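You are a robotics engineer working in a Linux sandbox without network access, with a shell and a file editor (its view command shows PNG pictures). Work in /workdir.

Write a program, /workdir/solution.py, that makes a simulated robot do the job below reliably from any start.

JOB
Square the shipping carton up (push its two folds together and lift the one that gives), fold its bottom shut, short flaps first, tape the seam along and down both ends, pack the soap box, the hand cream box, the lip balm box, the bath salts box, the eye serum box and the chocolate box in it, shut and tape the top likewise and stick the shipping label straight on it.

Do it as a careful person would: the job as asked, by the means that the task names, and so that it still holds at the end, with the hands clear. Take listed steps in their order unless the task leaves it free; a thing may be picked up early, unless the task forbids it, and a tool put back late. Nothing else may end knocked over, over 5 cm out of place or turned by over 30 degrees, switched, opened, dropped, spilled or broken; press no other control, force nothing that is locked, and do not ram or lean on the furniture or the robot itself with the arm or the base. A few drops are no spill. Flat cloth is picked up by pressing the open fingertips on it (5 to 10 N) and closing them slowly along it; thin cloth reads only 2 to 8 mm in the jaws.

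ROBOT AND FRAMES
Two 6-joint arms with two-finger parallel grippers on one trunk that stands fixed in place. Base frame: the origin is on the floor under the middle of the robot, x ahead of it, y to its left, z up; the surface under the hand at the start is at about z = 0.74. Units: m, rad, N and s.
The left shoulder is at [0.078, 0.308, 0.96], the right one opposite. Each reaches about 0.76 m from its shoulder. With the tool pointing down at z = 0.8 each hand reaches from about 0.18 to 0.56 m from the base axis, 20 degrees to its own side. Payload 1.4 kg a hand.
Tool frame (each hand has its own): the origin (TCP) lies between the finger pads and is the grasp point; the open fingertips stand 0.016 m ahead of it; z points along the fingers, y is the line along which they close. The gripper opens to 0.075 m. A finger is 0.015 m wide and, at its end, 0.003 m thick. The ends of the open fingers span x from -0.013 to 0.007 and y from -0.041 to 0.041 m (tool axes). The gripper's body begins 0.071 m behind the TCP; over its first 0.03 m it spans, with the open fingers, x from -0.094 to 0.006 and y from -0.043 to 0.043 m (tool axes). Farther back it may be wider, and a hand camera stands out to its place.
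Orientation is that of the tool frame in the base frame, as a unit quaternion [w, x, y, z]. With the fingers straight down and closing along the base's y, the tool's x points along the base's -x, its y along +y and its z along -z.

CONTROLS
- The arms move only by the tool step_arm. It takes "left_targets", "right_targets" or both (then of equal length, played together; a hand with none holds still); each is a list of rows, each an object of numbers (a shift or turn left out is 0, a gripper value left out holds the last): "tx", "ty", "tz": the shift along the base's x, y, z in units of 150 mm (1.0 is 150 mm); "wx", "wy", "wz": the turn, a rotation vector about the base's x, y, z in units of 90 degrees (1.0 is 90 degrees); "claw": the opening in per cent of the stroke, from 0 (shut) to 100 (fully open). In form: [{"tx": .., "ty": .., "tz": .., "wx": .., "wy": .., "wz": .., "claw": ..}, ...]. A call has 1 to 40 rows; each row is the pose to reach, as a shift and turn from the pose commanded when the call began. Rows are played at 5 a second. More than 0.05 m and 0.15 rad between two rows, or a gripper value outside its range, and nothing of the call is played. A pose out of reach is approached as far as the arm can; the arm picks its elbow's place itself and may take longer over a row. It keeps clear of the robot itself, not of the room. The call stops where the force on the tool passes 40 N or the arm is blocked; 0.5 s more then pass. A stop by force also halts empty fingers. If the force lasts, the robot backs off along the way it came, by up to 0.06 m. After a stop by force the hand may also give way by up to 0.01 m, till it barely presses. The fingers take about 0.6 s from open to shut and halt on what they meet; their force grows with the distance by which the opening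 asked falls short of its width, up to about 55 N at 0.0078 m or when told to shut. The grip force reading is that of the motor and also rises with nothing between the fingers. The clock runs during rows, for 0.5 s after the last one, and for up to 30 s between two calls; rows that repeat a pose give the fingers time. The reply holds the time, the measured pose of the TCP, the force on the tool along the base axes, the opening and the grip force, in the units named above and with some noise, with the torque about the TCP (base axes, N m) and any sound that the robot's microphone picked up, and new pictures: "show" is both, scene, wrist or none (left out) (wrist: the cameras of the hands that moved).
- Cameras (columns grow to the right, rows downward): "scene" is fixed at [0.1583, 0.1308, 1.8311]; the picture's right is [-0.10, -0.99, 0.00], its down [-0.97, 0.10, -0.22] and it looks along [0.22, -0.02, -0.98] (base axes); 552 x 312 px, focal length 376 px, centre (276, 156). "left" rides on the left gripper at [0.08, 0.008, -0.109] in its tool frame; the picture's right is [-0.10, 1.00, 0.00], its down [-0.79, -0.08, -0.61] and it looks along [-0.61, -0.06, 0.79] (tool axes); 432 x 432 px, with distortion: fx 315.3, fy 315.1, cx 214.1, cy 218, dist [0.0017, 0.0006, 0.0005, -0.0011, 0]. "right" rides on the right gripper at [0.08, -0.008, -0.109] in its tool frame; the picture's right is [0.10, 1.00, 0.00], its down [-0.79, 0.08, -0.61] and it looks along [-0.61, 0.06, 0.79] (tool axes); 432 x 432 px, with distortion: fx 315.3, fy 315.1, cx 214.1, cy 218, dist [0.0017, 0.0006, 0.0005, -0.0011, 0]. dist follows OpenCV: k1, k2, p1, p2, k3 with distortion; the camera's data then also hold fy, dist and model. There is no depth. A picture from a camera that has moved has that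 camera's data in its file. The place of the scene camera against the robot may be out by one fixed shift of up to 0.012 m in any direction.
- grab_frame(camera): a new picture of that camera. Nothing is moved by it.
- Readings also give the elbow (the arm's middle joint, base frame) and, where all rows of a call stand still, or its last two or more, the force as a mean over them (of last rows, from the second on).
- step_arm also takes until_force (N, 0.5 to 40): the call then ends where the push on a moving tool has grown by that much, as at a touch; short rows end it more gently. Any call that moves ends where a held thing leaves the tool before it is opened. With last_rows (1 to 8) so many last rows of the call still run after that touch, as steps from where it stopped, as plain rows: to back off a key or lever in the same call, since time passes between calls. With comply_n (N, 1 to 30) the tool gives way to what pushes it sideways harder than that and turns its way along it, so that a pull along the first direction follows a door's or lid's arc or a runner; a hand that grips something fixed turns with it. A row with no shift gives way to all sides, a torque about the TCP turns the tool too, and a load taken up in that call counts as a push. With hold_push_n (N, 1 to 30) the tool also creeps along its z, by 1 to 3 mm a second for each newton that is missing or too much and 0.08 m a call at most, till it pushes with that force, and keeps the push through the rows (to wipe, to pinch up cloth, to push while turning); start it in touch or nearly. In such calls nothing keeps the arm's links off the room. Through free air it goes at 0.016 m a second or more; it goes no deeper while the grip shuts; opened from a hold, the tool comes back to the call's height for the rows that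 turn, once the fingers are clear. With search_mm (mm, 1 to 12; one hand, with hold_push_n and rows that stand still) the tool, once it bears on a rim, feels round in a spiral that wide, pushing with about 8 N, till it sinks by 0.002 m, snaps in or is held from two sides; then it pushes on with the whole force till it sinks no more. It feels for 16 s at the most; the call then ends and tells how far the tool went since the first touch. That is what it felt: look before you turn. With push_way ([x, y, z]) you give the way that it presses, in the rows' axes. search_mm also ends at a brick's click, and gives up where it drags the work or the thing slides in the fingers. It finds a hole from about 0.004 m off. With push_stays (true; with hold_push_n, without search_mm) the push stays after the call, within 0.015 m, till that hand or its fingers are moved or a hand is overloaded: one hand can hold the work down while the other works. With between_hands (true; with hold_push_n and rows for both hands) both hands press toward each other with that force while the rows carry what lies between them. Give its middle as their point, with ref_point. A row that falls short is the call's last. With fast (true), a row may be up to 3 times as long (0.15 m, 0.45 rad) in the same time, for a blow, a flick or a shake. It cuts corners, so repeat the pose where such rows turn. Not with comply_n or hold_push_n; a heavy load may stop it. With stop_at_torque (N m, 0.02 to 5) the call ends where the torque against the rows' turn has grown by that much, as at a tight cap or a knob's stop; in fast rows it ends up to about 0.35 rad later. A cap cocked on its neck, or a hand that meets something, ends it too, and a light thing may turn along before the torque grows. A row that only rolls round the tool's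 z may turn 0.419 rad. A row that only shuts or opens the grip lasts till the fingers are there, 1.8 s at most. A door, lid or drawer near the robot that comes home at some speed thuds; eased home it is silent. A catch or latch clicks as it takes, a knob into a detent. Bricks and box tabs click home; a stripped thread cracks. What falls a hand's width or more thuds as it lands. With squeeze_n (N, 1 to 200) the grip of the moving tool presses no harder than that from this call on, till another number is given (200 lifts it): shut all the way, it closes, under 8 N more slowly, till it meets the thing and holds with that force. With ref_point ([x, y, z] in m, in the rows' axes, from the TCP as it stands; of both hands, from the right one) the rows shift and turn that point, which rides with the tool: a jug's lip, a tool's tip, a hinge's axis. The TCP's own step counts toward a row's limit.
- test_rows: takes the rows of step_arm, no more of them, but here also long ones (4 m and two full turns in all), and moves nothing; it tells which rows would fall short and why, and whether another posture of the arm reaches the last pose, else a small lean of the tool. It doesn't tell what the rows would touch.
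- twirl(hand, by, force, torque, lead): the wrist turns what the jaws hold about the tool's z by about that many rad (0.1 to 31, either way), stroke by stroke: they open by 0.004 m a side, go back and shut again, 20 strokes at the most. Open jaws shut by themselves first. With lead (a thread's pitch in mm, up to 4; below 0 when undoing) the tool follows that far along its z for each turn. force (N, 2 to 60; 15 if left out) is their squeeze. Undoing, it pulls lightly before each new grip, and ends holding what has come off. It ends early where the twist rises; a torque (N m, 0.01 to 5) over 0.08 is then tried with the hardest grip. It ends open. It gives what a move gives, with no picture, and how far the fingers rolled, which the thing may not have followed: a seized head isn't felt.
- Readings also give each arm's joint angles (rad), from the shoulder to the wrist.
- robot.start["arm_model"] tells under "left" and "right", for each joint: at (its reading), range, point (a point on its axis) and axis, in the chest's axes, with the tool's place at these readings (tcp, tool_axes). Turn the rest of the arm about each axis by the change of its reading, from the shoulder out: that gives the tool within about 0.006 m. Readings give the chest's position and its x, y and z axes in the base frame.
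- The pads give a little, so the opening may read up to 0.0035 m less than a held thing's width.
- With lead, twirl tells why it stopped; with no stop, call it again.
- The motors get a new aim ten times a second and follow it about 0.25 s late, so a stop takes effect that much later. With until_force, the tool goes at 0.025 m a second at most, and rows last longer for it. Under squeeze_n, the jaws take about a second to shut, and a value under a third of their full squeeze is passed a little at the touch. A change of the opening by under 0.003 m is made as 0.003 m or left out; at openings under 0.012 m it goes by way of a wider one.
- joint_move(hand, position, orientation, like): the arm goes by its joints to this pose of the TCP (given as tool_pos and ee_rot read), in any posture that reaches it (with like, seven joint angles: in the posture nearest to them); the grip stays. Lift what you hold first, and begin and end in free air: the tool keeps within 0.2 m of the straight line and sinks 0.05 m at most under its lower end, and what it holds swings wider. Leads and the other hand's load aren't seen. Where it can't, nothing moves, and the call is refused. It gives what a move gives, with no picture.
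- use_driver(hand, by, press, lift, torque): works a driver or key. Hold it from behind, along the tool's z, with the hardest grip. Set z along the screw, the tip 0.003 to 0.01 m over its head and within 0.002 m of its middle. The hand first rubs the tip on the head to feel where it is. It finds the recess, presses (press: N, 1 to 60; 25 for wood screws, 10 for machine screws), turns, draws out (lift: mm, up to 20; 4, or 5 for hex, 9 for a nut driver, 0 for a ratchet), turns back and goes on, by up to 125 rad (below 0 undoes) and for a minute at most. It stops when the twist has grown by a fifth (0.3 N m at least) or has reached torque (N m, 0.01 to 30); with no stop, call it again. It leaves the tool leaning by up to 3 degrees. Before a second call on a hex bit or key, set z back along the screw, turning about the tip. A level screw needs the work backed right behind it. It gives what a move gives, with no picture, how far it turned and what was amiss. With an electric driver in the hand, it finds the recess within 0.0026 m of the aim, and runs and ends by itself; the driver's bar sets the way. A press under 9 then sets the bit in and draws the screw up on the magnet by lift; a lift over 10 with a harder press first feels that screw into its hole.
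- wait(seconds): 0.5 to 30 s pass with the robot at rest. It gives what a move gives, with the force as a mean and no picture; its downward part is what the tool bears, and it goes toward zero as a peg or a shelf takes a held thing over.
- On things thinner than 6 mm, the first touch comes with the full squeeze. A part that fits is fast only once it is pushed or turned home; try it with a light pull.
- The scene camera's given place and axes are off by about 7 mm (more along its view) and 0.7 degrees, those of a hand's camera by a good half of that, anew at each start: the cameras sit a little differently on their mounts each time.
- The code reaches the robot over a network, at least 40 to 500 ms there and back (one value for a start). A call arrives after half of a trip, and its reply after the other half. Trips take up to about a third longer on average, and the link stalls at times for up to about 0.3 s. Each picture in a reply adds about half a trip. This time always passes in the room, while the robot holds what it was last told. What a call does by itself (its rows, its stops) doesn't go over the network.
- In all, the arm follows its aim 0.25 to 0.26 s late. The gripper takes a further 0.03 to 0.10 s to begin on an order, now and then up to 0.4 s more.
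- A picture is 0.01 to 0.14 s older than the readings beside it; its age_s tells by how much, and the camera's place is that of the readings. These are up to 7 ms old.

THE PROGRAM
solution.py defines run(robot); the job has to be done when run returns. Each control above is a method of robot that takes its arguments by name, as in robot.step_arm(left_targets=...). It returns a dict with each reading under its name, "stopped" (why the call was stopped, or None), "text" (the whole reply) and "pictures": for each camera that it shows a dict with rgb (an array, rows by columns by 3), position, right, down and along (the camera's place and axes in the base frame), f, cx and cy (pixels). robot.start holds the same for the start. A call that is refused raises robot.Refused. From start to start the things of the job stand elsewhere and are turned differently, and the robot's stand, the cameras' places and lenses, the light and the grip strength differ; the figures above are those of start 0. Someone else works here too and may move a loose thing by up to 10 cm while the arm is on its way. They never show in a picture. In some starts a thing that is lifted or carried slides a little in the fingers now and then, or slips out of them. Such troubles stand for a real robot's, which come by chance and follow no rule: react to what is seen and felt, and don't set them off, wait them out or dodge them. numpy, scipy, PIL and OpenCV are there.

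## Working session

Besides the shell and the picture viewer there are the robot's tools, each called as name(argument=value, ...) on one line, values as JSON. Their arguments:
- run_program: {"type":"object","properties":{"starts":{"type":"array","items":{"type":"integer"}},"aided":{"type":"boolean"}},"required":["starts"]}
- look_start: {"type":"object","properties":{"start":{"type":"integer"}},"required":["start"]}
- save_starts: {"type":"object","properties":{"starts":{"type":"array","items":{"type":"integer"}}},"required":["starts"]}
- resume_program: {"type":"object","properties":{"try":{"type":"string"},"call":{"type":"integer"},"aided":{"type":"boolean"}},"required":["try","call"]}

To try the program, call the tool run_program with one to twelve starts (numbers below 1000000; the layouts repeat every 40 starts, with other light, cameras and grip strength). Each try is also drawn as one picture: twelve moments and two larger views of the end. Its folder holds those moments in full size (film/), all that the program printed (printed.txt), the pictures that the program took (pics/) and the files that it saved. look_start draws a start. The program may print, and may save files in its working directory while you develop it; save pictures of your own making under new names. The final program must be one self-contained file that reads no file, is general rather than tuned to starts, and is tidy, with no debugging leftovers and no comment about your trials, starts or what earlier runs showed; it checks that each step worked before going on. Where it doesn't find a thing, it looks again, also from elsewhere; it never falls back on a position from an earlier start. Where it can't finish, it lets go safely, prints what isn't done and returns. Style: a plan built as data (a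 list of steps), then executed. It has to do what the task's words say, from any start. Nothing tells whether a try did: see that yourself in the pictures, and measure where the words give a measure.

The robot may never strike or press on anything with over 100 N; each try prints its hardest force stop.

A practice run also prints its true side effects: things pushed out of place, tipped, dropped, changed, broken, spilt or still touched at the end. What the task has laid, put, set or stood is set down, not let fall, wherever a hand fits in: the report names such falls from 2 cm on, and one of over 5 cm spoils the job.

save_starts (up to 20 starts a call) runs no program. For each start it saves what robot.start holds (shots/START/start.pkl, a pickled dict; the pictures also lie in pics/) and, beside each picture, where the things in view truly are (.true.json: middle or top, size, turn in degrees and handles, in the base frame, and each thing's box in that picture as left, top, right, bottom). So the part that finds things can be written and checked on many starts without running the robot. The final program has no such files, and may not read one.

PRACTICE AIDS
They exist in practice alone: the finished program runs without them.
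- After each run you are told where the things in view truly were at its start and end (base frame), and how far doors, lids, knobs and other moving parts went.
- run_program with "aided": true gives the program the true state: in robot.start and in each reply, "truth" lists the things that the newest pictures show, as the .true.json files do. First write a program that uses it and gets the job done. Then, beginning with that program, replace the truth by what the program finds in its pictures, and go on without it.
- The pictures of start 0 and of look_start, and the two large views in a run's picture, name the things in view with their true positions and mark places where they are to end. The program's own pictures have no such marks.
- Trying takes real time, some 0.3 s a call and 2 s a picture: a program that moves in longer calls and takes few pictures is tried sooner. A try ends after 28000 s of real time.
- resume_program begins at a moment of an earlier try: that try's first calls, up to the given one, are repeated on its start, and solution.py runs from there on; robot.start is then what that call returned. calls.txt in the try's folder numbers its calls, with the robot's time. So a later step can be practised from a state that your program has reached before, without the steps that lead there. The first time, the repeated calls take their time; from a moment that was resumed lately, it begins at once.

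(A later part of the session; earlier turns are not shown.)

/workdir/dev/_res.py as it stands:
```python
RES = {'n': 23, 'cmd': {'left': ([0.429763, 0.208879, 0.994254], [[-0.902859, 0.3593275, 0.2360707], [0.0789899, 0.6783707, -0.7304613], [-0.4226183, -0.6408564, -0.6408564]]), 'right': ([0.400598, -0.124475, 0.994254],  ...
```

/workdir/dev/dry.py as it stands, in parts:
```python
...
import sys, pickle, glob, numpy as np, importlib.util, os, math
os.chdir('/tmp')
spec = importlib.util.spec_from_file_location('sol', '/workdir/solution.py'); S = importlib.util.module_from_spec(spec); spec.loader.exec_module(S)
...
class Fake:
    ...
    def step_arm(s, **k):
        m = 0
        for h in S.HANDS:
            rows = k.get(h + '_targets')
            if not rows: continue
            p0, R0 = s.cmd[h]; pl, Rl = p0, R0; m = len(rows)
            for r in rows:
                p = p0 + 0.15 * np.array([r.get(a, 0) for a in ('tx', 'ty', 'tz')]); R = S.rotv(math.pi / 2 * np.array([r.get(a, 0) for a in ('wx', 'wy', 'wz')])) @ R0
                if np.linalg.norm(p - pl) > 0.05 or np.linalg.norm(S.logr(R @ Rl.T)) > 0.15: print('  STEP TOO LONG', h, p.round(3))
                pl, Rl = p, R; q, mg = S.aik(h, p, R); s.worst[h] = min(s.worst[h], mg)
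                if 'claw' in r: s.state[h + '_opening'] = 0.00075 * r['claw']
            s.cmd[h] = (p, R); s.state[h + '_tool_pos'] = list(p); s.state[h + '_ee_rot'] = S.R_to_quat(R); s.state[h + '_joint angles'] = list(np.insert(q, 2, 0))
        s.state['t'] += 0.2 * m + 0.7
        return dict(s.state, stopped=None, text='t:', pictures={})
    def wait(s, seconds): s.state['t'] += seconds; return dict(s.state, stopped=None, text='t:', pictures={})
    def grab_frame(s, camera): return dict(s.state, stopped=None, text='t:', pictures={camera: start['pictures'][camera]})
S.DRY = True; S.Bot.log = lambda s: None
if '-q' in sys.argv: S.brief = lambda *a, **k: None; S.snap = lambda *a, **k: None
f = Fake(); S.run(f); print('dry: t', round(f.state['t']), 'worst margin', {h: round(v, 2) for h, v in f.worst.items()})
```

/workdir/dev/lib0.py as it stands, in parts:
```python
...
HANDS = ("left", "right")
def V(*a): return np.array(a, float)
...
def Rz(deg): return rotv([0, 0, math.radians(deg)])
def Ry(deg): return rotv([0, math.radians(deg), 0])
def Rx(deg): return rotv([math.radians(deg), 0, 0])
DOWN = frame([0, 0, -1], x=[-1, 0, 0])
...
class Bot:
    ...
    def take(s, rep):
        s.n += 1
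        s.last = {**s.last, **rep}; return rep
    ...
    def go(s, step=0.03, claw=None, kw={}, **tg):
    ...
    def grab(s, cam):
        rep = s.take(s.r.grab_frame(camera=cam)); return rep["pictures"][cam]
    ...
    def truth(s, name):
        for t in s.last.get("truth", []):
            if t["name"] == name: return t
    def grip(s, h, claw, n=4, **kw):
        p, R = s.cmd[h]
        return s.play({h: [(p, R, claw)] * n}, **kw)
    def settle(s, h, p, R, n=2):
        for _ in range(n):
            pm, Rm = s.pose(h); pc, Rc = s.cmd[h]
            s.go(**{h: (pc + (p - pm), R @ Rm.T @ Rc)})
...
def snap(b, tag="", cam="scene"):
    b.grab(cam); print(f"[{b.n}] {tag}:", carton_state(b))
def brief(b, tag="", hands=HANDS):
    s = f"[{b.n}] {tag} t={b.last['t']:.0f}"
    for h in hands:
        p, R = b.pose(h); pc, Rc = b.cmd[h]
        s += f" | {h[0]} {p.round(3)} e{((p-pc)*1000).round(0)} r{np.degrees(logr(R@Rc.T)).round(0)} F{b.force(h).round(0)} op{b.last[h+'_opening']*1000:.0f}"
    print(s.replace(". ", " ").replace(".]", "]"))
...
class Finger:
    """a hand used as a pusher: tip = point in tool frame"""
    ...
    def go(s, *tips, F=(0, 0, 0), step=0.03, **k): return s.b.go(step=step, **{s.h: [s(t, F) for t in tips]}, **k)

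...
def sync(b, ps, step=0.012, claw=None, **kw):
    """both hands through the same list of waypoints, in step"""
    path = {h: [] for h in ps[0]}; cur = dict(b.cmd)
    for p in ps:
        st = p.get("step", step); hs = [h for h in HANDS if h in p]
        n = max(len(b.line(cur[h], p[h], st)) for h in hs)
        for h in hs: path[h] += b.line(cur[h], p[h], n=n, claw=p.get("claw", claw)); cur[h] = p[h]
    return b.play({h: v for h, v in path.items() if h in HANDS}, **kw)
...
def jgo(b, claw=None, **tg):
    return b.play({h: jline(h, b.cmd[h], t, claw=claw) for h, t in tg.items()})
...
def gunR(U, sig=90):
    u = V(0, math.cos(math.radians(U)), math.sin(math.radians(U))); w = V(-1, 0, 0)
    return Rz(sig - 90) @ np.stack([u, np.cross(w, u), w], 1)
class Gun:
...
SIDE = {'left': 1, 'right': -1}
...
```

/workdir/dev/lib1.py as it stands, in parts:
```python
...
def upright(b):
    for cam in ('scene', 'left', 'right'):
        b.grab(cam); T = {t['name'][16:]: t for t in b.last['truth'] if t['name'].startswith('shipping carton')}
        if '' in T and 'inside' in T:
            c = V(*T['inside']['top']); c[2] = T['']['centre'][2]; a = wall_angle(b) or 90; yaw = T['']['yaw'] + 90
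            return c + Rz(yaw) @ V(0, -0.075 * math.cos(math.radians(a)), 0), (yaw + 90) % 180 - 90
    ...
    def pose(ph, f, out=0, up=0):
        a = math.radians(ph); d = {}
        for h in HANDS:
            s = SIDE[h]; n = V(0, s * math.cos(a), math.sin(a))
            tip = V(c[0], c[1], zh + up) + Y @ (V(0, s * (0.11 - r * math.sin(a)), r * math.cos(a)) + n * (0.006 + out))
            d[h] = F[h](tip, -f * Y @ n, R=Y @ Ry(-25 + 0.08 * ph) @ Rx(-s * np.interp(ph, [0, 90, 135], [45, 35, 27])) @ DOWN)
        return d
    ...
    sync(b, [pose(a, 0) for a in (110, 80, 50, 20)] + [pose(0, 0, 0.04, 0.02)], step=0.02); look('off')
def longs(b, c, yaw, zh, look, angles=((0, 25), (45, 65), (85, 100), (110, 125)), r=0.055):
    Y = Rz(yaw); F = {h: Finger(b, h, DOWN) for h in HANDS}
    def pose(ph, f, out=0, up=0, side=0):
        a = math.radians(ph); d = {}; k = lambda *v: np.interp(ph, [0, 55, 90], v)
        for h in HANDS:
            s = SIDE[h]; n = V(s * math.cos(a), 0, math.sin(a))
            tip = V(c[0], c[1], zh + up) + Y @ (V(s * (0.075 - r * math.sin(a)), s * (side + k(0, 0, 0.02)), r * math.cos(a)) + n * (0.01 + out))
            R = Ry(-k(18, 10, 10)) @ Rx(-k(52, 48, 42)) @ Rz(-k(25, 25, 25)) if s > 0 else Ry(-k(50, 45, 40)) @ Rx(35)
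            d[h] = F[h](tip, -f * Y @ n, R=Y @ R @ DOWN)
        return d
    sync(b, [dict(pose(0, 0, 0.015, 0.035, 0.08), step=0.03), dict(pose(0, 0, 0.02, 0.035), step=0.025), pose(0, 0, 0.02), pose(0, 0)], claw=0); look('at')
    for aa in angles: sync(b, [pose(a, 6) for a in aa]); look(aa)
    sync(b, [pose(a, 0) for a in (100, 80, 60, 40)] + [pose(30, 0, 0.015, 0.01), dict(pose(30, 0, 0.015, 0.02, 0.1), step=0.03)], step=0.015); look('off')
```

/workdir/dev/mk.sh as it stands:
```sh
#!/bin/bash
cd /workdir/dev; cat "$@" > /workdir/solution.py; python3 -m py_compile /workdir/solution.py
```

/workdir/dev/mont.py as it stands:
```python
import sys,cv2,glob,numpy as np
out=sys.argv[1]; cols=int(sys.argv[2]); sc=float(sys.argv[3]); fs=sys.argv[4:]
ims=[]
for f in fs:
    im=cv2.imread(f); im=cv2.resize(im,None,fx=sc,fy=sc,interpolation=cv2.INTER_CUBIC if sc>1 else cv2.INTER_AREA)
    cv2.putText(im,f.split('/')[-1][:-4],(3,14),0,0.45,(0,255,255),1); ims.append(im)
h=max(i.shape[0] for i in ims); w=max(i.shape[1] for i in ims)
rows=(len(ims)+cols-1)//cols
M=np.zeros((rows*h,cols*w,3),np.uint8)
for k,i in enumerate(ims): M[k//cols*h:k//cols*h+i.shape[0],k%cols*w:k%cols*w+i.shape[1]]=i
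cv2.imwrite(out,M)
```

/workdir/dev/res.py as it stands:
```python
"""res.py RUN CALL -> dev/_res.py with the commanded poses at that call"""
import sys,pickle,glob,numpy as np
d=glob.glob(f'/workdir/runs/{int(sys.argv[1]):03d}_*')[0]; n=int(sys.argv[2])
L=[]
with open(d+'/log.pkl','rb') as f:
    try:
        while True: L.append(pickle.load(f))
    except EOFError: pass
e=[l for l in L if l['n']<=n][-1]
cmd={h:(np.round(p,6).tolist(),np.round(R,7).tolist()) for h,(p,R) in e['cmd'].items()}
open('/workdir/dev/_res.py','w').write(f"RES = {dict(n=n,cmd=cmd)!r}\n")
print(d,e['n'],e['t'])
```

```bash
cd /workdir/dev; cat > geo.py <<'EOF'
import numpy as np
def hand_points(h, op):
    P = []; tip = []
    for z in np.linspace(0.016, -0.071, 12):
        d = 0.016 - z; t = 0.003 + d * 0.23
        for x in np.linspace(0.007, -0.008 - d, 2 + int(d / 0.015)):
            for y in (op / 2, min(op / 2 + t, max(0.043, op / 2 + 0.005))):
                for s in (1, -1): P.append((x, s * y, z)); tip.append(d < 0.02)
    for z in np.linspace(-0.071, -0.10, 3):
        for x in np.linspace(-0.094, 0.006, 6):
            for y in np.linspace(-0.043, 0.043, 5): P.append((x, y, z)); tip.append(False)
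    for z in np.linspace(-0.10, -0.2, 6):
        for a in np.linspace(0, 6.28, 10): P.append((-0.044 + 0.036 * np.cos(a), 0.036 * np.sin(a), z)); tip.append(False)
    for x in np.linspace(0.0, 0.10, 7):
        for y in (-0.02, 0.02):
            for z in (-0.105, -0.135): P.append((x, y, z)); tip.append(False)
    return np.array(P), np.array(tip)
def box_dist(P, c, R, half):
    d = np.abs((P - c) @ R) - half
    return np.linalg.norm(np.maximum(d, 0), axis=1) + np.minimum(d.max(1), 0)
EOF
python3 - <<'EOF'
s=open('dry.py').read()
s=s.replace("os.chdir('/tmp')","sys.path.insert(0,'/workdir/dev'); import geo\nos.chdir('/tmp')")
s=s.replace("        m = 0\n","        m = 0; W = {}; rep = ''\n")
s=s.replace("                if 'claw' in r: s.state[h + '_opening'] = 0.00075 * r['claw']\n","""                if 'claw' in r: s.state[h + '_opening'] = 0.00075 * r['claw']
                P, tip = geo.hand_points(h, s.state[h + '_opening']); W.setdefault(h, []).append(P @ R.T + p)
            ob = getattr(S, 'OBST', []) + [(np.array([0, 0, 0.24]), np.eye(3), np.array([2, 2, 0.5]))]
            D = np.array([np.min([geo.box_dist(w, *o) for o in ob], 0) for w in W[h]])
            rep += f" {h[0]}: tip {D[:, tip].min() * 1000:.0f}@{D[:, tip].min(1).argmin()} body {D[:, ~tip].min() * 1000:.0f}@{D[:, ~tip].min(1).argmin()}"
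""")
s=s.replace("        s.state['t'] += 0.2 * m + 0.7\n","""        s.state['t'] += 0.2 * m + 0.7
        for h in S.HANDS:
            if h not in W: W[h] = [geo.hand_points(h, s.state[h + '_opening'])[0] @ s.cmd[h][1].T + s.cmd[h][0]] * m
        from scipy.spatial import cKDTree
        hh = [cKDTree(a).query(c)[0].min() for a, c in zip(W['left'], W['right'])]
        if '-c' in sys.argv: print(f'  call {m} rows{rep} hands {min(hh) * 1000:.0f}@{np.argmin(hh)}')
""")
open('dry.py','w').write(s)
s=open('lib1.py').read()
s=s.replace("sync(b, [dict(pose(0, 0, 0.015, 0.035, 0.08), step=0.03), dict(pose(0, 0, 0.02, 0.035), step=0.025), pose(0, 0, 0.02), pose(0, 0)], claw=0); look('at')",
"sync(b, [dict(pose(0, 0, 0.02, 0.01, 0.17), step=0.03), dict(pose(0, 0, 0.025, 0.012), step=0.025)], claw=0); sync(b, [pose(0, 0)]); look('at')")
open('lib1.py','w').write(s)
EOF
cat > e17.py <<'EOF'
def run(robot):
    global OBST
    b = Bot(robot)
    def look(tag): brief(b, tag); snap(b)
    c, yaw = upright(b); print(c, yaw)
    OBST = [(c, Rz(yaw), V(0.079, 0.114, 0.124))]
    longs(b, c, yaw, 0.914, look)
EOF
./mk.sh _res.py lib0.py lib1.py e17.py; python3 dry.py 36 23 -q -c
```

```text
[0.44193835 0.03682357 0.864     ] -3.0
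  bias IK left [0.553 0.214 0.988] [-0.07  1.12  0.24  1.61  0.64 -0.63] -0.08
  IK! left row 4/12 e=-0.0817 p=[0.553 0.214 0.988] q=[-0.07  1.12  0.24  1.61  0.64 -0.63]
  call 12 rows l: tip 16@7 body 14@7 r: tip 22@7 body 32@7 hands 151@11
  call 3 rows l: tip -6@2 body -5@2 r: tip -1@2 body 9@2 hands 122@2
  call 6 rows l: tip -41@5 body -29@5 r: tip -31@5 body -20@5 hands 57@5
  call 6 rows l: tip -74@5 body -60@5 r: tip -54@5 body -44@5 hands 42@2
  call 5 rows l: tip -78@2 body -72@3 r: tip -56@0 body -57@1 hands 58@0
  call 4 rows l: tip -69@0 body -70@0 r: tip -43@0 body -53@0 hands 93@0
  call 19 rows l: tip -68@5 body -67@3 r: tip -67@5 body -61@3 hands 43@7
dry: t 55 worst margin {'left': -0.08, 'right': np.float64(0.54)}
```

```bash
cd /workdir/dev; sed -i 's/R = Ry(-k(18, 10, 10)) @ Rx(-k(52, 48, 42))/R = Ry(-k(18, 10, 10) - 60 * side) @ Rx(-k(52, 48, 42))/; s/pose(0, 0, 0.02, 0.01, 0.17)/pose(0, 0, 0.02, 0.005, 0.15)/' lib1.py; ./mk.sh _res.py lib0.py lib1.py e17.py; python3 dry.py 36 23 -q -c
```

```text
[0.44193835 0.03682357 0.864     ] -3.0
  call 12 rows l: tip 15@6 body 11@7 r: tip 20@6 body 30@7 hands 151@11
  call 3 rows l: tip -6@2 body -5@2 r: tip -1@2 body 9@2 hands 122@2
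  call 6 rows l: tip -41@5 body -29@5 r: tip -31@5 body -20@5 hands 57@5
  call 6 rows l: tip -74@5 body -60@5 r: tip -54@5 body -44@5 hands 42@2
  call 5 rows l: tip -78@2 body -72@3 r: tip -56@0 body -57@1 hands 58@0
  call 4 rows l: tip -69@0 body -70@0 r: tip -43@0 body -53@0 hands 93@0
  call 19 rows l: tip -68@5 body -67@3 r: tip -67@5 body -61@3 hands 43@7
dry: t 55 worst margin {'left': 0.07, 'right': np.float64(0.54)}
```

resume_program(try="036_start13", call=23, aided=true)

```text
start 13: the program ran to its end; ended at 55 s after 14 calls; force stops 0; side effects: none; picture: runs/040_start13/film.png
truly, at the start (base frame, m): shipping carton middle [0.485, 0.11, 0.742], turned -90.0 degrees; soap box middle [0.39, 0.31, 0.754], turned -86.0 degrees; shipping carton inside top [0.443, 0.11, 0.818], turned -90.0 degrees; hand cream box middle [0.39, 0.405, 0.755], turned -95.0 degrees; lip balm box middle [0.512, 0.31, 0.752], turned -93.0 degrees; bath salts box middle [0.512, 0.405, 0.756], turned -84.0 degrees; eye serum box middle [0.634, 0.31, 0.756], turned -88.0 degrees; chocolate box middle [0.634, 0.405, 0.751], turned -94.0 degrees; shipping label middle [0.47, -0.41, 0.815], turned -90.0 degrees; shipping carton back bottom flap middle [0.399, -0.04, 0.751], turned to 0.0 degrees (shut 90.0, open 0.0); shipping carton front bottom flap middle [0.399, 0.11, 0.742], turned to 0.0 degrees (shut 90.0, open 0.0); shipping carton left bottom flap middle [0.403, 0.145, 0.748], turned to 0.0 degrees (shut 90.0, open 0.0); shipping carton back wall middle [0.485, -0.04, 0.751], turned to 178.0 degrees (shut 90.0, open 0.0); shipping carton left wall middle [0.485, 0.145, 0.748], turned to 2.0 degrees (shut 90.0, open 0.0); shipping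 carton back top flap middle [0.571, -0.04, 0.751], turned to 0.0 degrees (shut 90.0, open 0.0); shipping carton front top flap middle [0.571, 0.11, 0.742], turned to 0.0 degrees (shut 90.0, open 0.0)
truly, at the end (base frame, m): shipping carton middle [0.37, 0.002, 0.864], turned -62.0 degrees; soap box middle [0.39, 0.31, 0.754], turned -86.0 degrees; shipping carton inside top [0.438, 0.037, 0.906], turned -62.0 degrees; hand cream box middle [0.39, 0.405, 0.755], turned -95.0 degrees; bath salts box middle [0.512, 0.405, 0.756], turned -84.0 degrees; eye serum box middle [0.634, 0.31, 0.756], turned -88.0 degrees; chocolate box middle [0.634, 0.405, 0.751], turned -94.0 degrees; shipping label middle [0.47, -0.41, 0.815], turned -90.0 degrees; shipping carton front bottom flap middle [0.37, 0.002, 0.95], turned to 1.4 degrees (shut 90.0, open 0.0); shipping carton back bottom flap middle [0.507, 0.069, 0.95], turned to 1.4 degrees (shut 90.0, open 0.0); shipping carton right bottom flap middle [0.474, -0.03, 0.918], turned to 75.1 degrees (shut 90.0, open 0.0); shipping carton left bottom flap middle [0.403, 0.102, 0.919], turned to 73.9 degrees (shut 90.0, open 0.0); shipping carton back wall middle [0.508, 0.069, 0.864], turned to 91.7 degrees (shut 90.0, open 0.0); shipping carton right wall middle [0.49, -0.064, 0.864], turned to 88.3 degrees (shut 90.0, open 0.0); shipping carton left wall middle [0.387, 0.135, 0.864], turned to 88.3 degrees (shut 90.0, open 0.0); shipping carton front top flap middle [0.367, 0.001, 0.778], turned to -3.6 degrees (shut 90.0, open 0.0)
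truly, parts that move: shipping carton back bottom flap turns from 90 (shut) to 0 (open) degrees: 0 at the start, -1.2 to 11 on the way, 1.4 at the end; shipping carton front bottom flap turns from 90 (shut) to 0 (open) degrees: 0 at the start, 0 to 11.1 on the way, 1.4 at the end; shipping carton left bottom flap turns from 90 (shut) to 0 (open) degrees: 0 at the start, 0 to 75.3 on the way, 73.9 at the end; shipping carton back wall turns from 90 (shut) to 0 (open) degrees: 178 at the start, 90.1 to 178 on the way, 91.7 at the end; shipping carton left wall turns from 90 (shut) to 0 (open) degrees: 2 at the start, 2 to 89.9 on the way, 88.3 at the end; shipping carton back top flap turns from 90 (shut) to 0 (open) degrees: 0 at the start, 0 to 19.4 on the way, 5.4 at the end; shipping carton front top flap turns from 90 (shut) to 0 (open) degrees: 0 at the start, -17.6 to 1.3 on the way, -3.6 at the end; shipping carton right bottom flap turns from 90 (shut) to 0 (open) degrees: 75.3 at the start, 75.1 to 75.8 on the way, 75.1 at the end
[0.44193835 0.03682357 0.864     ] -3.0
[26] at t=43 | l [0.53  0.046 0.979] e[5 1 0] r[-0 -1  0] F[ 4 -1  2] op0 | r [0.341 0.031 0.975] e[-6 -1 -3] r[-0  1  0] F[-2 -2 -1] op0
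[27] : C[0.362, 0.042, 0.864] yaw -91.0 tilt 90 Bb=1.2 Bw=92.4 Fb=0.8 Ft=1.3 Lb=74.1 Lw=87.6 Rb=75.3 Rw=87.6
[28] (0, 25) t=45 | l [0.519 0.055 0.976] e[51 10 13] r[ -0 -13   3] F[11 -0  4] op0 | r [0.36  0.025 0.976] e[-30  10   4] r[1 3 5] F[-12  -5   5] op0
[29] : C[0.37, 0.028, 0.864] yaw -85.0 tilt 90 Bb=10.7 Bt=1 Bw=90.2 Fb=9.7 Ft=-0.4 Lb=74.2 Lw=89.8 Rb=75.7 Rt=-1.3 Rw=89.8
[30] (45, 65) t=47 | l [0.526 0.065 0.975] e[76  4 45] r[ -4 -20   3] F[14  2  9] op0 | r [0.367 0.025 0.948] e[-30  22  26] r[4 1 6] F[-15  -2  12] op0
[31] : C[0.381, 0.025, 0.864] yaw -79.0 tilt 90 Bb=10.9 Bw=90.1 Fb=10.5 Ft=-3.5 Lb=74.6 Lw=89.8 Rb=75.8 Rw=89.8
[32] (85, 100) t=49 | l [0.541 0.075 0.974] e[81 -3 73] r[ -6 -23   2] F[10  1 14] op0 | r [0.381 0.028 0.943] e[-3 39 62] r[ 9 -6  6] F[-12  -0  13] op0
[33] : C[0.396, 0.025, 0.863] yaw -76.0 tilt 90 Bb=11 Bt=11.2 Bw=90.1 Fb=11 Ft=-10.6 Lb=75 Lw=89.9 Rb=75.7 Rw=89.9
[34] (110, 125) t=50 | l [0.553 0.077 0.971] e[72 -0 86] r[ -5 -21   2] F[ 3  4 14] op0 | r [0.387 0.032 0.93 ] e[20 39 72] r[ 11 -10   4] F[-9 -2 14] op0
[35] : C[0.407, 0.027, 0.861] yaw -76.0 tilt 90 Bb=11 Bw=90.1 Fb=11.1 Ft=-17.6 Lb=75.3 Lw=89.9 Rb=75.7 Rw=89.9
[36] off t=55 | l [0.515 0.145 0.999] e[ 1 -0 -5] r[0 1 0] F[-1  0  0] op0 | r [ 0.358 -0.067  1.003] e[1 1 0] r[-0 -0  0] F[1 1 1] op0
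[37] : C[0.37, 0.002, 0.864] yaw -62.0 tilt 90 Bb=1.4 Bt=5.4 Bw=91.7 Fb=1.4 Ft=-3.6 Lb=73.9 Lw=88.3 Rb=75.1 Rw=88.3
```

```bash
cd /workdir/dev
cat > e18.py <<'EOF'
def run(robot):
    b = Bot(robot); c = V(0.41994361, 0.04178552, 0.864); Y = Rz(-5); zh = 0.91; r = 0.052
    F = {h: Finger(b, h, DOWN) for h in HANDS}
    def pose(ph, f, out=0, up=0):
        a = math.radians(ph); d = {}
        for h in HANDS:
            s = SIDE[h]; n = V(0, s * math.cos(a), math.sin(a))
            tip = V(c[0], c[1], zh + up) + Y @ (V(0, s * (0.11 - r * math.sin(a)), r * math.cos(a)) + n * (0.006 + out))
            d[h] = F[h](tip, -f * Y @ n, R=Y @ Ry(-25 + 0.08 * ph) @ Rx(-s * np.interp(ph, [0, 90, 135], [45, 35, 27])) @ DOWN)
        return d
    def off(tag): sync(b, [pose(a, 0) for a in (100, 70, 45)], step=0.04); snap(b, tag)
    def on(): sync(b, [pose(70, 0), pose(100, 4), pose(135, 6)], step=0.03)
    b.take(robot.wait(seconds=20)); off('20s'); b.take(robot.wait(seconds=3)); snap(b, 'later')
    for k in range(3): on(); off('cycle')
    on(); b.take(robot.wait(seconds=30)); b.take(robot.wait(seconds=30)); off('60s'); b.take(robot.wait(seconds=5)); snap(b, 'later')
EOF
grep -n "shorts" ../runs/036_start13/solution.py | tail -1; python3 res.py 36 21; ./mk.sh _res.py lib0.py lib1.py e18.py
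```

```text
334:    shorts(b, c, yaw, 0.912, look)
/workdir/runs/036_start13 20 35.3
```

resume_program(try="036_start13", call=21, aided=true)

```text
start 13: the program ran to its end; ended at 142 s after 21 calls; force stops 0; side effects: none; picture: runs/041_start13/film.png
truly, at the start (base frame, m): shipping carton middle [0.485, 0.11, 0.742], turned -90.0 degrees; soap box middle [0.39, 0.31, 0.754], turned -86.0 degrees; shipping carton inside top [0.443, 0.11, 0.818], turned -90.0 degrees; hand cream box middle [0.39, 0.405, 0.755], turned -95.0 degrees; lip balm box middle [0.512, 0.31, 0.752], turned -93.0 degrees; bath salts box middle [0.512, 0.405, 0.756], turned -84.0 degrees; eye serum box middle [0.634, 0.31, 0.756], turned -88.0 degrees; chocolate box middle [0.634, 0.405, 0.751], turned -94.0 degrees; shipping label middle [0.47, -0.41, 0.815], turned -90.0 degrees; shipping carton back bottom flap middle [0.399, -0.04, 0.751], turned to 0.0 degrees (shut 90.0, open 0.0); shipping carton front bottom flap middle [0.399, 0.11, 0.742], turned to 0.0 degrees (shut 90.0, open 0.0); shipping carton left bottom flap middle [0.403, 0.145, 0.748], turned to 0.0 degrees (shut 90.0, open 0.0); shipping carton back wall middle [0.485, -0.04, 0.751], turned to 178.0 degrees (shut 90.0, open 0.0); shipping carton left wall middle [0.485, 0.145, 0.748], turned to 2.0 degrees (shut 90.0, open 0.0); shipping carton back top flap middle [0.571, -0.04, 0.751], turned to 0.0 degrees (shut 90.0, open 0.0); shipping carton front top flap middle [0.571, 0.11, 0.742], turned to 0.0 degrees (shut 90.0, open 0.0)
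truly, at the end (base frame, m): shipping carton middle [0.369, 0.041, 0.864], turned -93.0 degrees; soap box middle [0.39, 0.31, 0.754], turned -86.0 degrees; hand cream box middle [0.39, 0.405, 0.755], turned -95.0 degrees; lip balm box middle [0.512, 0.31, 0.752], turned -93.0 degrees; eye serum box middle [0.634, 0.31, 0.756], turned -88.0 degrees; chocolate box middle [0.634, 0.405, 0.751], turned -94.0 degrees; shipping label middle [0.47, -0.41, 0.815], turned -90.0 degrees; shipping carton right bottom flap middle [0.443, -0.038, 0.912], turned to 85.0 degrees (shut 90.0, open 0.0); shipping carton left bottom flap middle [0.449, 0.109, 0.911], turned to 85.2 degrees (shut 90.0, open 0.0); shipping carton right wall middle [0.44, -0.076, 0.864], turned to 88.6 degrees (shut 90.0, open 0.0); shipping carton left wall middle [0.452, 0.147, 0.864], turned to 88.6 degrees (shut 90.0, open 0.0); shipping carton front bottom flap middle [0.369, 0.041, 0.95], turned to 0.1 degrees (shut 90.0, open 0.0); shipping carton back bottom flap middle [0.523, 0.03, 0.95], turned to -1.2 degrees (shut 90.0, open 0.0); shipping carton back wall middle [0.523, 0.03, 0.864], turned to 91.4 degrees (shut 90.0, open 0.0); shipping carton right top flap middle [0.44, -0.077, 0.782], turned to -1.2 degrees (shut 90.0, open 0.0); shipping carton left top flap middle [0.452, 0.147, 0.782], turned to -0.0 degrees (shut 90.0, open 0.0)
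truly, parts that move: shipping carton back bottom flap turns from 90 (shut) to 0 (open) degrees: 0 at the start, -1.8 to 0 on the way, -1.2 at the end; shipping carton front bottom flap turns from 90 (shut) to 0 (open) degrees: 0 at the start, 0 to 0.1 on the way, 0.1 at the end; shipping carton left bottom flap turns from 90 (shut) to 0 (open) degrees: 0 at the start, 0 to 140.8 on the way, 85.2 at the end; shipping carton back wall turns from 90 (shut) to 0 (open) degrees: 178 at the start, 81.7 to 178 on the way, 91.4 at the end; shipping carton left wall turns from 90 (shut) to 0 (open) degrees: 2 at the start, 2 to 98.3 on the way, 88.6 at the end; shipping carton back top flap turns from 90 (shut) to 0 (open) degrees: 0 at the start, 0 to 0 on the way, 0 at the end; shipping carton front top flap turns from 90 (shut) to 0 (open) degrees: 0 at the start, 0 to 1.1 on the way, 1 at the end; shipping carton right wall turns from 90 (shut) to 0 (open) degrees: 98.3 at the start, 88.6 to 98.3 on the way, 88.6 at the end
[24] 20s: C[0.37, 0.041, 0.864] yaw -93.0 tilt 90 Bb=-1.2 Bw=90.8 Fb=0.1 Lb=85 Lt=0 Lw=89.2 Rb=84.9 Rt=-1.3 Rw=89.2
[26] later: C[0.37, 0.041, 0.864] yaw -93.0 tilt 90 Bb=-1.2 Bw=90.8 Fb=0.1 Lb=85 Lt=0 Lw=89.2 Rb=84.9 Rt=-1.3 Rw=89.2
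[29] cycle: C[0.37, 0.041, 0.864] yaw -93.0 tilt 90 Bb=-1.2 Bw=91 Fb=0.1 Lb=85 Lt=-0 Lw=89 Rb=85 Rt=-1.3 Rw=89
[32] cycle: C[0.369, 0.041, 0.864] yaw -93.0 tilt 90 Bb=-1.2 Bw=91.2 Fb=0.1 Lb=85.1 Lt=-0 Lw=88.8 Rb=85 Rt=-1.3 Rw=88.8
[35] cycle: C[0.369, 0.042, 0.864] yaw -93.0 tilt 90 Bb=-1.2 Bw=91.3 Fb=0.1 Lb=85.1 Lt=-0 Lw=88.7 Rb=85 Rt=-1.3 Rw=88.7
[40] 60s: C[0.369, 0.041, 0.864] yaw -93.0 tilt 90 Bb=-1.2 Bw=91.4 Fb=0.1 Lb=85.2 Lt=-0 Lw=88.6 Rb=85 Rt=-1.2 Rw=88.6
[42] later: C[0.369, 0.041, 0.864] yaw -93.0 tilt 90 Bb=-1.2 Bw=91.4 Fb=0.1 Lb=85.2 Lt=-0 Lw=88.6 Rb=85 Rt=-1.2 Rw=88.6
```

```bash
cd /workdir/dev
cat > e17.py <<'EOF'
def run(robot):
    global OBST
    b = Bot(robot)
    def look(tag): brief(b, tag); snap(b)
    c, yaw = upright(b); print(c, yaw)
    OBST = [(c, Rz(yaw), V(0.079, 0.114, 0.124))]
    sync(b, [{h: (b.cmd[h][0] + V(0, SIDE[h] * 0.11, 0.02), b.cmd[h][1]) for h in HANDS}], step=0.025)
    longs(b, c, yaw, 0.914, look)
EOF
python3 res.py 41 26; ./mk.sh _res.py lib0.py lib1.py e17.py;  python3 dry.py 41 26 -q -c
```

```text
/workdir/runs/041_start13 23 57.5Traceback (most recent call last):
  File "/workdir/dev/dry.py", line 48, in <module>
    f = Fake(); S.run(f); print('dry: t', round(f.state['t']), 'worst margin', {h: round(v, 2) for h, v in f.worst.items()})
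                ~~~~~^^^
  File "/workdir/solution.py", line 347, in run
    c, yaw = upright(b); print(c, yaw)
    ^^^^^^
TypeError: cannot unpack non-iterable NoneType object
```

resume_program(try="041_start13", call=26, aided=true)

```text
start 13: the program ran to its end; ended at 79 s after 15 calls; force stops 0; side effects: none; picture: runs/042_start13/film.png
truly, at the start (base frame, m): shipping carton middle [0.485, 0.11, 0.742], turned -90.0 degrees; soap box middle [0.39, 0.31, 0.754], turned -86.0 degrees; shipping carton inside top [0.443, 0.11, 0.818], turned -90.0 degrees; hand cream box middle [0.39, 0.405, 0.755], turned -95.0 degrees; lip balm box middle [0.512, 0.31, 0.752], turned -93.0 degrees; bath salts box middle [0.512, 0.405, 0.756], turned -84.0 degrees; eye serum box middle [0.634, 0.31, 0.756], turned -88.0 degrees; chocolate box middle [0.634, 0.405, 0.751], turned -94.0 degrees; shipping label middle [0.47, -0.41, 0.815], turned -90.0 degrees; shipping carton back bottom flap middle [0.399, -0.04, 0.751], turned to 0.0 degrees (shut 90.0, open 0.0); shipping carton front bottom flap middle [0.399, 0.11, 0.742], turned to 0.0 degrees (shut 90.0, open 0.0); shipping carton left bottom flap middle [0.403, 0.145, 0.748], turned to 0.0 degrees (shut 90.0, open 0.0); shipping carton back wall middle [0.485, -0.04, 0.751], turned to 178.0 degrees (shut 90.0, open 0.0); shipping carton left wall middle [0.485, 0.145, 0.748], turned to 2.0 degrees (shut 90.0, open 0.0); shipping carton back top flap middle [0.571, -0.04, 0.751], turned to 0.0 degrees (shut 90.0, open 0.0); shipping carton front top flap middle [0.571, 0.11, 0.742], turned to 0.0 degrees (shut 90.0, open 0.0)
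truly, at the end (base frame, m): shipping carton middle [0.317, 0.004, 0.864], turned -73.0 degrees; soap box middle [0.39, 0.31, 0.754], turned -86.0 degrees; hand cream box middle [0.39, 0.405, 0.755], turned -95.0 degrees; lip balm box middle [0.512, 0.31, 0.752], turned -93.0 degrees; bath salts box middle [0.512, 0.405, 0.756], turned -84.0 degrees; eye serum box middle [0.634, 0.31, 0.756], turned -88.0 degrees; chocolate box middle [0.634, 0.405, 0.751], turned -94.0 degrees; shipping label middle [0.47, -0.41, 0.815], turned -90.0 degrees; shipping carton right bottom flap middle [0.415, -0.047, 0.91], turned to 87.8 degrees (shut 90.0, open 0.0); shipping carton front bottom flap middle [0.345, 0.012, 0.937], turned to 49.7 degrees (shut 90.0, open 0.0); shipping carton back bottom flap middle [0.457, 0.039, 0.949], turned to 14.6 degrees (shut 90.0, open 0.0); shipping carton right wall middle [0.425, -0.084, 0.864], turned to 87.4 degrees (shut 90.0, open 0.0); shipping carton back wall middle [0.466, 0.042, 0.864], turned to 92.6 degrees (shut 90.0, open 0.0); shipping carton left bottom flap middle [0.369, 0.093, 0.909], turned to 88.7 degrees (shut 90.0, open 0.0); shipping carton left wall middle [0.359, 0.13, 0.864], turned to 87.4 degrees (shut 90.0, open 0.0); shipping carton right top flap middle [0.425, -0.085, 0.782], turned to -1.3 degrees (shut 90.0, open 0.0)
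truly, parts that move: shipping carton back bottom flap turns from 90 (shut) to 0 (open) degrees: 0 at the start, -1.8 to 34.1 on the way, 14.6 at the end; shipping carton front bottom flap turns from 90 (shut) to 0 (open) degrees: 0 at the start, 0 to 90.4 on the way, 49.7 at the end; shipping carton left bottom flap turns from 90 (shut) to 0 (open) degrees: 0 at the start, 0 to 140.2 on the way, 88.7 at the end; shipping carton back wall turns from 90 (shut) to 0 (open) degrees: 178 at the start, 89.7 to 178 on the way, 92.6 at the end; shipping carton left wall turns from 90 (shut) to 0 (open) degrees: 2 at the start, 2 to 90.3 on the way, 87.4 at the end; shipping carton back top flap turns from 90 (shut) to 0 (open) degrees: 0 at the start, -2.5 to 1.4 on the way, -0.8 at the end; shipping carton front top flap turns from 90 (shut) to 0 (open) degrees: 0 at the start, -0.1 to 16.7 on the way, 16.7 at the end; shipping carton right bottom flap turns from 90 (shut) to 0 (open) degrees: 140.1 at the start, 84.9 to 140.1 on the way, 87.8 at the end
[0.4469452  0.03595427 0.864     ] -3.0
[30] at t=67 | l [0.533 0.045 0.982] e[4 1 4] r[-1 -1  0] F[ 7 -2  2] op0 | r [0.346 0.03  0.975] e[-5 -2 -3] r[-0  1  0] F[-2  0  1] op0
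[31] : C[0.368, 0.041, 0.864] yaw -92.0 tilt 90 Bb=2 Bt=1.1 Bw=91.9 Fb=0.5 Ft=0.4 Lb=84.9 Lw=88.1 Rb=84.9 Rw=88.1
[32] (0, 25) t=69 | l [0.513 0.048 0.976] e[40  4 14] r[ -2 -11   1] F[3 1 1] op0 | r [0.371 0.026 0.975] e[-24  11   4] r[2 2 4] F[-9 -2  4] op0
[33] : C[0.374, 0.03, 0.864] yaw -86.0 tilt 90 Bb=17.3 Bt=1.1 Bw=91.3 Fb=20.5 Ft=-0.1 Lb=85.2 Lw=88.7 Rb=84.9 Rw=88.7
[34] (45, 65) t=71 | l [0.504 0.058 0.961] e[49 -2 31] r[ -4 -13   1] F[8 0 5] op0 | r [0.394 0.027 0.956] e[-9 25 35] r[ 7 -2  4] F[-6 -1  6] op0
[35] : C[0.372, 0.03, 0.864] yaw -86.0 tilt 90 Bb=34.1 Bt=-0.3 Bw=90.4 Fb=60.2 Ft=1.3 Lb=87.9 Lw=89.6 Rb=87.5 Rw=89.6
[36] (85, 100) t=73 | l [0.497 0.072 0.93 ] e[32 -6 30] r[-4 -9  1] F[ 4 -0  6] op0 | r [0.412 0.018 0.937] e[23 29 56] r[ 9 -8  1] F[-0  1  8] op0
[37] : C[0.347, 0.027, 0.861] yaw -84.0 tilt 89 Bb=21.5 Bt=-2.5 Bw=90.5 Fb=90.3 Lb=90 Lt=0 Lw=89.5 Rb=90 Rt=-1.3 Rw=89.5
[38] (110, 125) t=74 | l [0.509 0.072 0.915] e[23 -5 30] r[-3 -6  0] F[2 0 4] op0 | r [0.417 0.021 0.935] e[45 28 78] r[ 11 -13  -1] F[ 1 -3 13] op0
[39] : C[0.352, 0.028, 0.862] yaw -85.0 tilt 89 Bb=26.7 Bt=1.4 Bw=90.4 Fb=90.4 Lb=90.4 Lt=0 Lw=89.6 Rb=90.4 Rt=-1.3 Rw=89.6
[40] off t=79 | l [0.519 0.144 1   ] e[ 1 -1 -4] r[0 0 0] F[ 4 -0  1] op0 | r [ 0.363 -0.068  1.002] e[ 1  1 -1] r[ 0 -0 -0] F[2 2 0] op0
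[41] : C[0.317, 0.004, 0.864] yaw -73.0 tilt 90 Bb=14.6 Bw=92.6 Fb=49.7 Lb=88.7 Lw=87.4 Rb=87.8 Rt=-1.3 Rw=87.4
```

```bash
cd /workdir/dev
python3 - <<'EOF'
s=open('lib1.py').read()
i=s.index('def longs')
s=s[:i]+'''def longs(b, c, yaw, zh, look, r=0.055):
    Y = Rz(yaw); F = {h: Finger(b, h, DOWN) for h in HANDS}
    def pose(far, near, fx=0, dl=0, dr=0, out=0, up=0, side=0):
        d = {}
        for h, ph, dn in (('left', far, dl), ('right', near, dr)):
            a = math.radians(ph); k = lambda *v: np.interp(ph, [0, 55, 90], v)
            s = SIDE[h]; n = V(s * math.cos(a), 0, math.sin(a))
            tip = V(c[0], c[1], zh + up) + Y @ (V(s * (0.075 - r * math.sin(a)), s * (side + (k(0, 0, 0.015) if s > 0 else -0.008)), r * math.cos(a)) + n * (0.01 + out))
            R = Ry(-k(18, 10, 10) - 60 * side) @ Rx(-k(52, 48, 42)) @ Rz(-25) if s > 0 else Ry(-k(50, 45, 40)) @ Rx(35)
            d[h] = F[h](tip, Y @ V(-s * fx, 0, -dn), R=Y @ R @ DOWN)
        return d
    sync(b, [dict(pose(0, 0, out=0.02, up=0.005, side=0.15), step=0.03), dict(pose(0, 0, out=0.025, up=0.012), step=0.025)], claw=0)
    sync(b, [pose(0, 0), pose(5, 5, 5), pose(25, 25, 7, 3, 3)]); look('25')
    sync(b, [pose(35, 55, 7, 4, 7), pose(40, 90, 7, 5, 12)]); look('near')
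    sync(b, [pose(65, 90, 5, 8, 12), pose(90, 90, 1, 11, 12)]); look('far')
    b.take(b.r.wait(seconds=6))
    sync(b, [pose(90, 90), pose(65, 65), pose(45, 45), pose(45, 45, out=0.015), dict(pose(45, 45, out=0.02, side=0.13), step=0.03)], step=0.015); look('off')
def take_gun(b, c0, yaw, c1=V(0.36, -0.22, 0.769)):
    G0 = Rz(yaw); up = V(0, 0, 1); T = Ry(-10) @ DOWN; g1 = V(-0.075, -0.018, -0.004); p = c0 + G0 @ g1
    jgo(b, right=(p + 0.16 * up, G0 @ T), claw=70)
    b.go(right=(p + 0.03 * up, G0 @ T)); b.go(right=(p, G0 @ T), step=0.01); b.grip('right', 0); brief(b, 'grip', ['right'])
    gun = Gun(b, T, g1); G1 = Rz(-42); O = V(0, 0, 0)
    b.go(right=[gun(c0 + 0.005 * up, G0, O), gun(c0 + 0.03 * up, G0, O), gun(c1 + 0.03 * up, G1, O)], step=0.015)
    b.go(right=[gun(c1 + 0.002 * up, G1, O), gun(c1, G1, O, wt=0)], step=0.006); b.grip('right', 70)
    b.go(right=(b.cmd['right'][0] + 0.12 * up, None)); b.grab('scene'); t = b.truth('blue tape gun'); print(t)
    if t: c1 = V(*t['centre']); G1 = Rz(t['yaw'])
    T = Rz(180) @ DOWN; p = c1 + G1 @ GRIP
    jgo(b, right=(p + 0.12 * up, G1 @ T))
    b.go(right=(p + 0.02 * up, G1 @ T)); b.go(right=(p, G1 @ T), step=0.01); b.settle('right', p, G1 @ T, 1); b.grip('right', 0); brief(b, 'grip', ['right'])
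    gun = Gun(b, T)
    b.go(right=[gun(c1 + 0.005 * up, G1, O), gun(c1 + 0.22 * up, G1, O)], step=0.02)
    jgo(b, right=gun(V(0.44, -0.22, 0.88), gunR(-95))); brief(b, 'up', ['right'])
    return gun
'''
open('lib1.py','w').write(s)
EOF
cat > e17.py <<'EOF'
def run(robot):
    global OBST
    b = Bot(robot)
    def look(tag): brief(b, tag); snap(b)
    c, yaw = V(0.4469, 0.036, 0.864), -3
    OBST = [(c, Rz(yaw), V(0.079, 0.114, 0.124))]
    sync(b, [{h: (b.cmd[h][0] + V(0, SIDE[h] * 0.11, 0.02), b.cmd[h][1]) for h in HANDS}], step=0.025)
    longs(b, c, yaw, 0.914, look)
    take_gun(b, V(0.509, -0.253, 0.769), 5); snap(b)
EOF
./mk.sh _res.py lib0.py lib1.py e17.py;  python3 dry.py 41 26 -q -c
```

```text
  call 5 rows l: tip -13@0 body -2@0 r: tip -22@0 body -11@0 hands 194@0
  call 12 rows l: tip 15@6 body 11@7 r: tip 20@6 body 29@6 hands 145@11
  call 10 rows l: tip -43@9 body -31@9 r: tip -31@9 body -20@9 hands 41@9
  call 11 rows l: tip -57@10 body -44@10 r: tip -67@8 body -69@9 hands 29@3
  call 7 rows l: tip -79@4 body -78@5 r: tip -63@0 body -67@0 hands 50@0
  call 17 rows l: tip -79@2 body -73@0 r: tip -63@5 body -60@2 hands 27@6
  call 8 rows r: tip 2@0 body 9@0 hands 264@0
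  call 5 rows r: tip 38@4 body 61@4 hands 386@0
  call 4 rows r: tip 8@3 body 31@3 hands 395@0
  call 4 rows r: tip 8@0 body 31@0 hands 400@0
  call 16 rows r: tip 17@0 body 40@0 hands 361@15
  call 8 rows r: tip 8@7 body 31@7 hands 362@0
  call 4 rows r: tip 8@0 body 31@0 hands 372@0
  call 4 rows r: tip 38@0 body 61@0 hands 360@3
None
  call 27 rows r: tip 96@26 body 60@19 hands 336@20
  call 4 rows r: tip 29@3 body 53@3 hands 356@0
  call 3 rows r: tip 9@2 body 33@2 hands 367@1
  call 1 rows r: tip 9@0 body 33@0 hands 367@0
  call 4 rows r: tip 9@0 body 33@0 hands 367@0
  call 13 rows r: tip 15@0 body 38@0 hands 351@7
  call 24 rows r: tip 98@4 body 82@4 hands 325@6
dry: t 116 worst margin {'left': 0.02, 'right': np.float64(0.22)}
```

resume_program(try="041_start13", call=26, aided=true)

```text
start 13: the program ran to its end; ended at 121 s after 28 calls; force stops 0; side effects: order gun is still touched; picture: runs/043_start13/film.png
truly, at the start (base frame, m): shipping carton middle [0.485, 0.11, 0.742], turned -90.0 degrees; soap box middle [0.39, 0.31, 0.754], turned -86.0 degrees; shipping carton inside top [0.443, 0.11, 0.818], turned -90.0 degrees; hand cream box middle [0.39, 0.405, 0.755], turned -95.0 degrees; lip balm box middle [0.512, 0.31, 0.752], turned -93.0 degrees; bath salts box middle [0.512, 0.405, 0.756], turned -84.0 degrees; eye serum box middle [0.634, 0.31, 0.756], turned -88.0 degrees; chocolate box middle [0.634, 0.405, 0.751], turned -94.0 degrees; shipping label middle [0.47, -0.41, 0.815], turned -90.0 degrees; shipping carton back bottom flap middle [0.399, -0.04, 0.751], turned to 0.0 degrees (shut 90.0, open 0.0); shipping carton front bottom flap middle [0.399, 0.11, 0.742], turned to 0.0 degrees (shut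 90.0, open 0.0); shipping carton left bottom flap middle [0.403, 0.145, 0.748], turned to 0.0 degrees (shut 90.0, open 0.0); shipping carton back wall middle [0.485, -0.04, 0.751], turned to 178.0 degrees (shut 90.0, open 0.0); shipping carton left wall middle [0.485, 0.145, 0.748], turned to 2.0 degrees (shut 90.0, open 0.0); shipping carton back top flap middle [0.571, -0.04, 0.751], turned to 0.0 degrees (shut 90.0, open 0.0); shipping carton front top flap middle [0.571, 0.11, 0.742], turned to 0.0 degrees (shut 90.0, open 0.0)
truly, at the end (base frame, m): shipping carton middle [0.32, -0.029, 0.864], turned -77.0 degrees; soap box middle [0.39, 0.31, 0.754], turned -86.0 degrees; shipping carton inside top [0.395, -0.012, 0.906], turned -77.0 degrees; hand cream box middle [0.39, 0.405, 0.755], turned -95.0 degrees; lip balm box middle [0.512, 0.31, 0.752], turned -93.0 degrees; bath salts box middle [0.512, 0.405, 0.756], turned -84.0 degrees; eye serum box middle [0.634, 0.31, 0.756], turned -88.0 degrees; chocolate box middle [0.634, 0.405, 0.751], turned -94.0 degrees; shipping label middle [0.47, -0.41, 0.815], turned -90.0 degrees; blue tape gun middle [0.457, -0.257, 1.029], turned -103.0 degrees; shipping carton back bottom flap middle [0.462, -0.003, 0.949], turned to 13.8 degrees (shut 90.0, open 0.0); shipping carton left bottom flap middle [0.378, 0.057, 0.909], turned to 88.6 degrees (shut 90.0, open 0.0); shipping carton left wall middle [0.371, 0.094, 0.864], turned to 87.6 degrees (shut 90.0, open 0.0); shipping carton back wall middle [0.471, -0.001, 0.864], turned to 92.4 degrees (shut 90.0, open 0.0); shipping carton right bottom flap middle [0.414, -0.086, 0.91], turned to 87.6 degrees (shut 90.0, open 0.0); shipping carton right wall middle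 [0.421, -0.124, 0.864], turned to 87.6 degrees (shut 90.0, open 0.0)
truly, parts that move: shipping carton back bottom flap turns from 90 (shut) to 0 (open) degrees: 0 at the start, -1.2 to 21.7 on the way, 13.8 at the end; shipping carton front bottom flap turns from 90 (shut) to 0 (open) degrees: 0 at the start, 0 to 53.4 on the way, 46 at the end; shipping carton left bottom flap turns from 90 (shut) to 0 (open) degrees: 0 at the start, 0 to 89.6 on the way, 88.6 at the end; shipping carton back wall turns from 90 (shut) to 0 (open) degrees: 178 at the start, 90.8 to 178 on the way, 92.4 at the end; shipping carton left wall turns from 90 (shut) to 0 (open) degrees: 2 at the start, 2 to 89.2 on the way, 87.6 at the end; shipping carton back top flap turns from 90 (shut) to 0 (open) degrees: 0 at the start, 0 to 2.6 on the way, 2.6 at the end; shipping carton front top flap turns from 90 (shut) to 0 (open) degrees: 0 at the start, 0 to 2.6 on the way, 1.5 at the end; shipping carton right bottom flap turns from 90 (shut) to 0 (open) degrees: 84.9 at the start, 84.9 to 89.3 on the way, 87.6 at the end
[29] 25 t=68 | l [0.51  0.047 0.976] e[46  3 16] r[ -2 -12   2] F[11 -1  3] op0 | r [0.373 0.035 0.973] e[-28  17   1] r[2 3 6] F[-10  -1   3] op0
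[30] : C[0.374, 0.036, 0.864] yaw -90.0 tilt 90 Bb=21.7 Bw=91.1 Fb=23.1 Ft=0.2 Lb=85.2 Lw=88.9 Rb=85 Rw=88.9
[31] near t=72 | l [0.477 0.05  0.961] e[28  1 15] r[-2 -8  1] F[5 1 3] op0 | r [0.436 0.011 0.927] e[23 27 59] r[ 7 -9  2] F[-6 -1 12] op0
[32] : C[0.329, 0.024, 0.865] yaw -85.0 tilt 90 Bb=15.6 Bw=91.5 Fb=53.4 Ft=0.5 Lb=88.3 Lt=0 Lw=88.5 Rb=86.2 Rt=-1.3 Rw=88.5
[33] far t=74 | l [0.471 0.065 0.93 ] e[ 26 -17  44] r[-7 -7  1] F[ 4 -2 12] op0 | r [0.423 0.014 0.919] e[46 24 64] r[  8 -13  -1] F[-2 -2 13] op0
[34] : C[0.313, 0.01, 0.864] yaw -79.0 tilt 90 Bb=6.6 Bw=92.6 Fb=47.5 Ft=2.6 Lb=88.7 Lw=87.4 Rb=87.8 Rt=-1.3 Rw=87.4
[36] off t=84 | l [0.51  0.174 0.979] e[ 2 -1 -5] r[0 0 0] F[ 1 -0  0] op0 | r [ 0.377 -0.088  0.986] e[3 4 3] r[ 1 -1 -0] F[3 2 0] op0
[37] : C[0.306, -0.026, 0.864] yaw -78.0 tilt 90 Bb=13.7 Bw=91.5 Fb=41.2 Lb=87.6 Rb=84.9 Rt=-1.3 Rw=88.5
[41] grip t=92 | r [ 0.435 -0.279  0.767] e[-1 -2  2] r[ 0 -0 -0] F[-1  1  0] op22
{'name': 'blue tape gun', 'centre': [0.364, -0.212, 0.769], 'size': [0.307, 0.125, 0.058], 'yaw': -37.0, 'tilt': 0, 'foot_top_z': [0.74, 0.798], 'handles': [[0.279, -0.17, 0.769]]}
  [48] NOTE ['the right forearm leant on something, up to 4 N']
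  [49] NOTE ['the right forearm leant on something, up to 8 N']
  [50] NOTE ['the right forearm leant on something, up to 17 N']
  [51] NOTE ['the right forearm leant on something, up to 18 N']
[51] grip t=112 | r [ 0.326 -0.176  0.774] e[40 26 25] r[ 5 -9 -0] F[-1 -1  8] op22
  [52] NOTE ['the right forearm leant on something, up to 15 N']
[53] up t=120 | r [ 0.446 -0.232  1.087] e[  0   2 -40] r[-2  8  0] F[ 2  0 -3] op22
[54] : C[0.32, -0.029, 0.864] yaw -77.0 tilt 90 Bb=13.8 Bw=92.4 Lb=88.6 Lw=87.6 Rb=87.6 Rw=87.6
```

```bash
cd /workdir; ls runs/043_start13/film runs/043_start13/pics; python3 dev/mont.py /tmp/m.png 3 1 runs/043_start13/film/0[4-9]*.png runs/043_start13/film/1*.png
```

```text
runs/043_start13/film:
00_61s.png
01_61s.png
02_69s.png
03_72s.png
04_74s.png
05_84s.png
06_90s.png
07_100s.png
08_101s.png
09_107s.png
10_120s.png
11_121s.png

runs/043_start13/pics:
038_scene.json
038_scene.png
043_scene.json
043_scene.png
045_scene.json
045_scene.png
047_scene.json
047_scene.png
051_scene.json
051_scene.png
063_scene.json
063_scene.png
073_scene.json
073_scene.png
```

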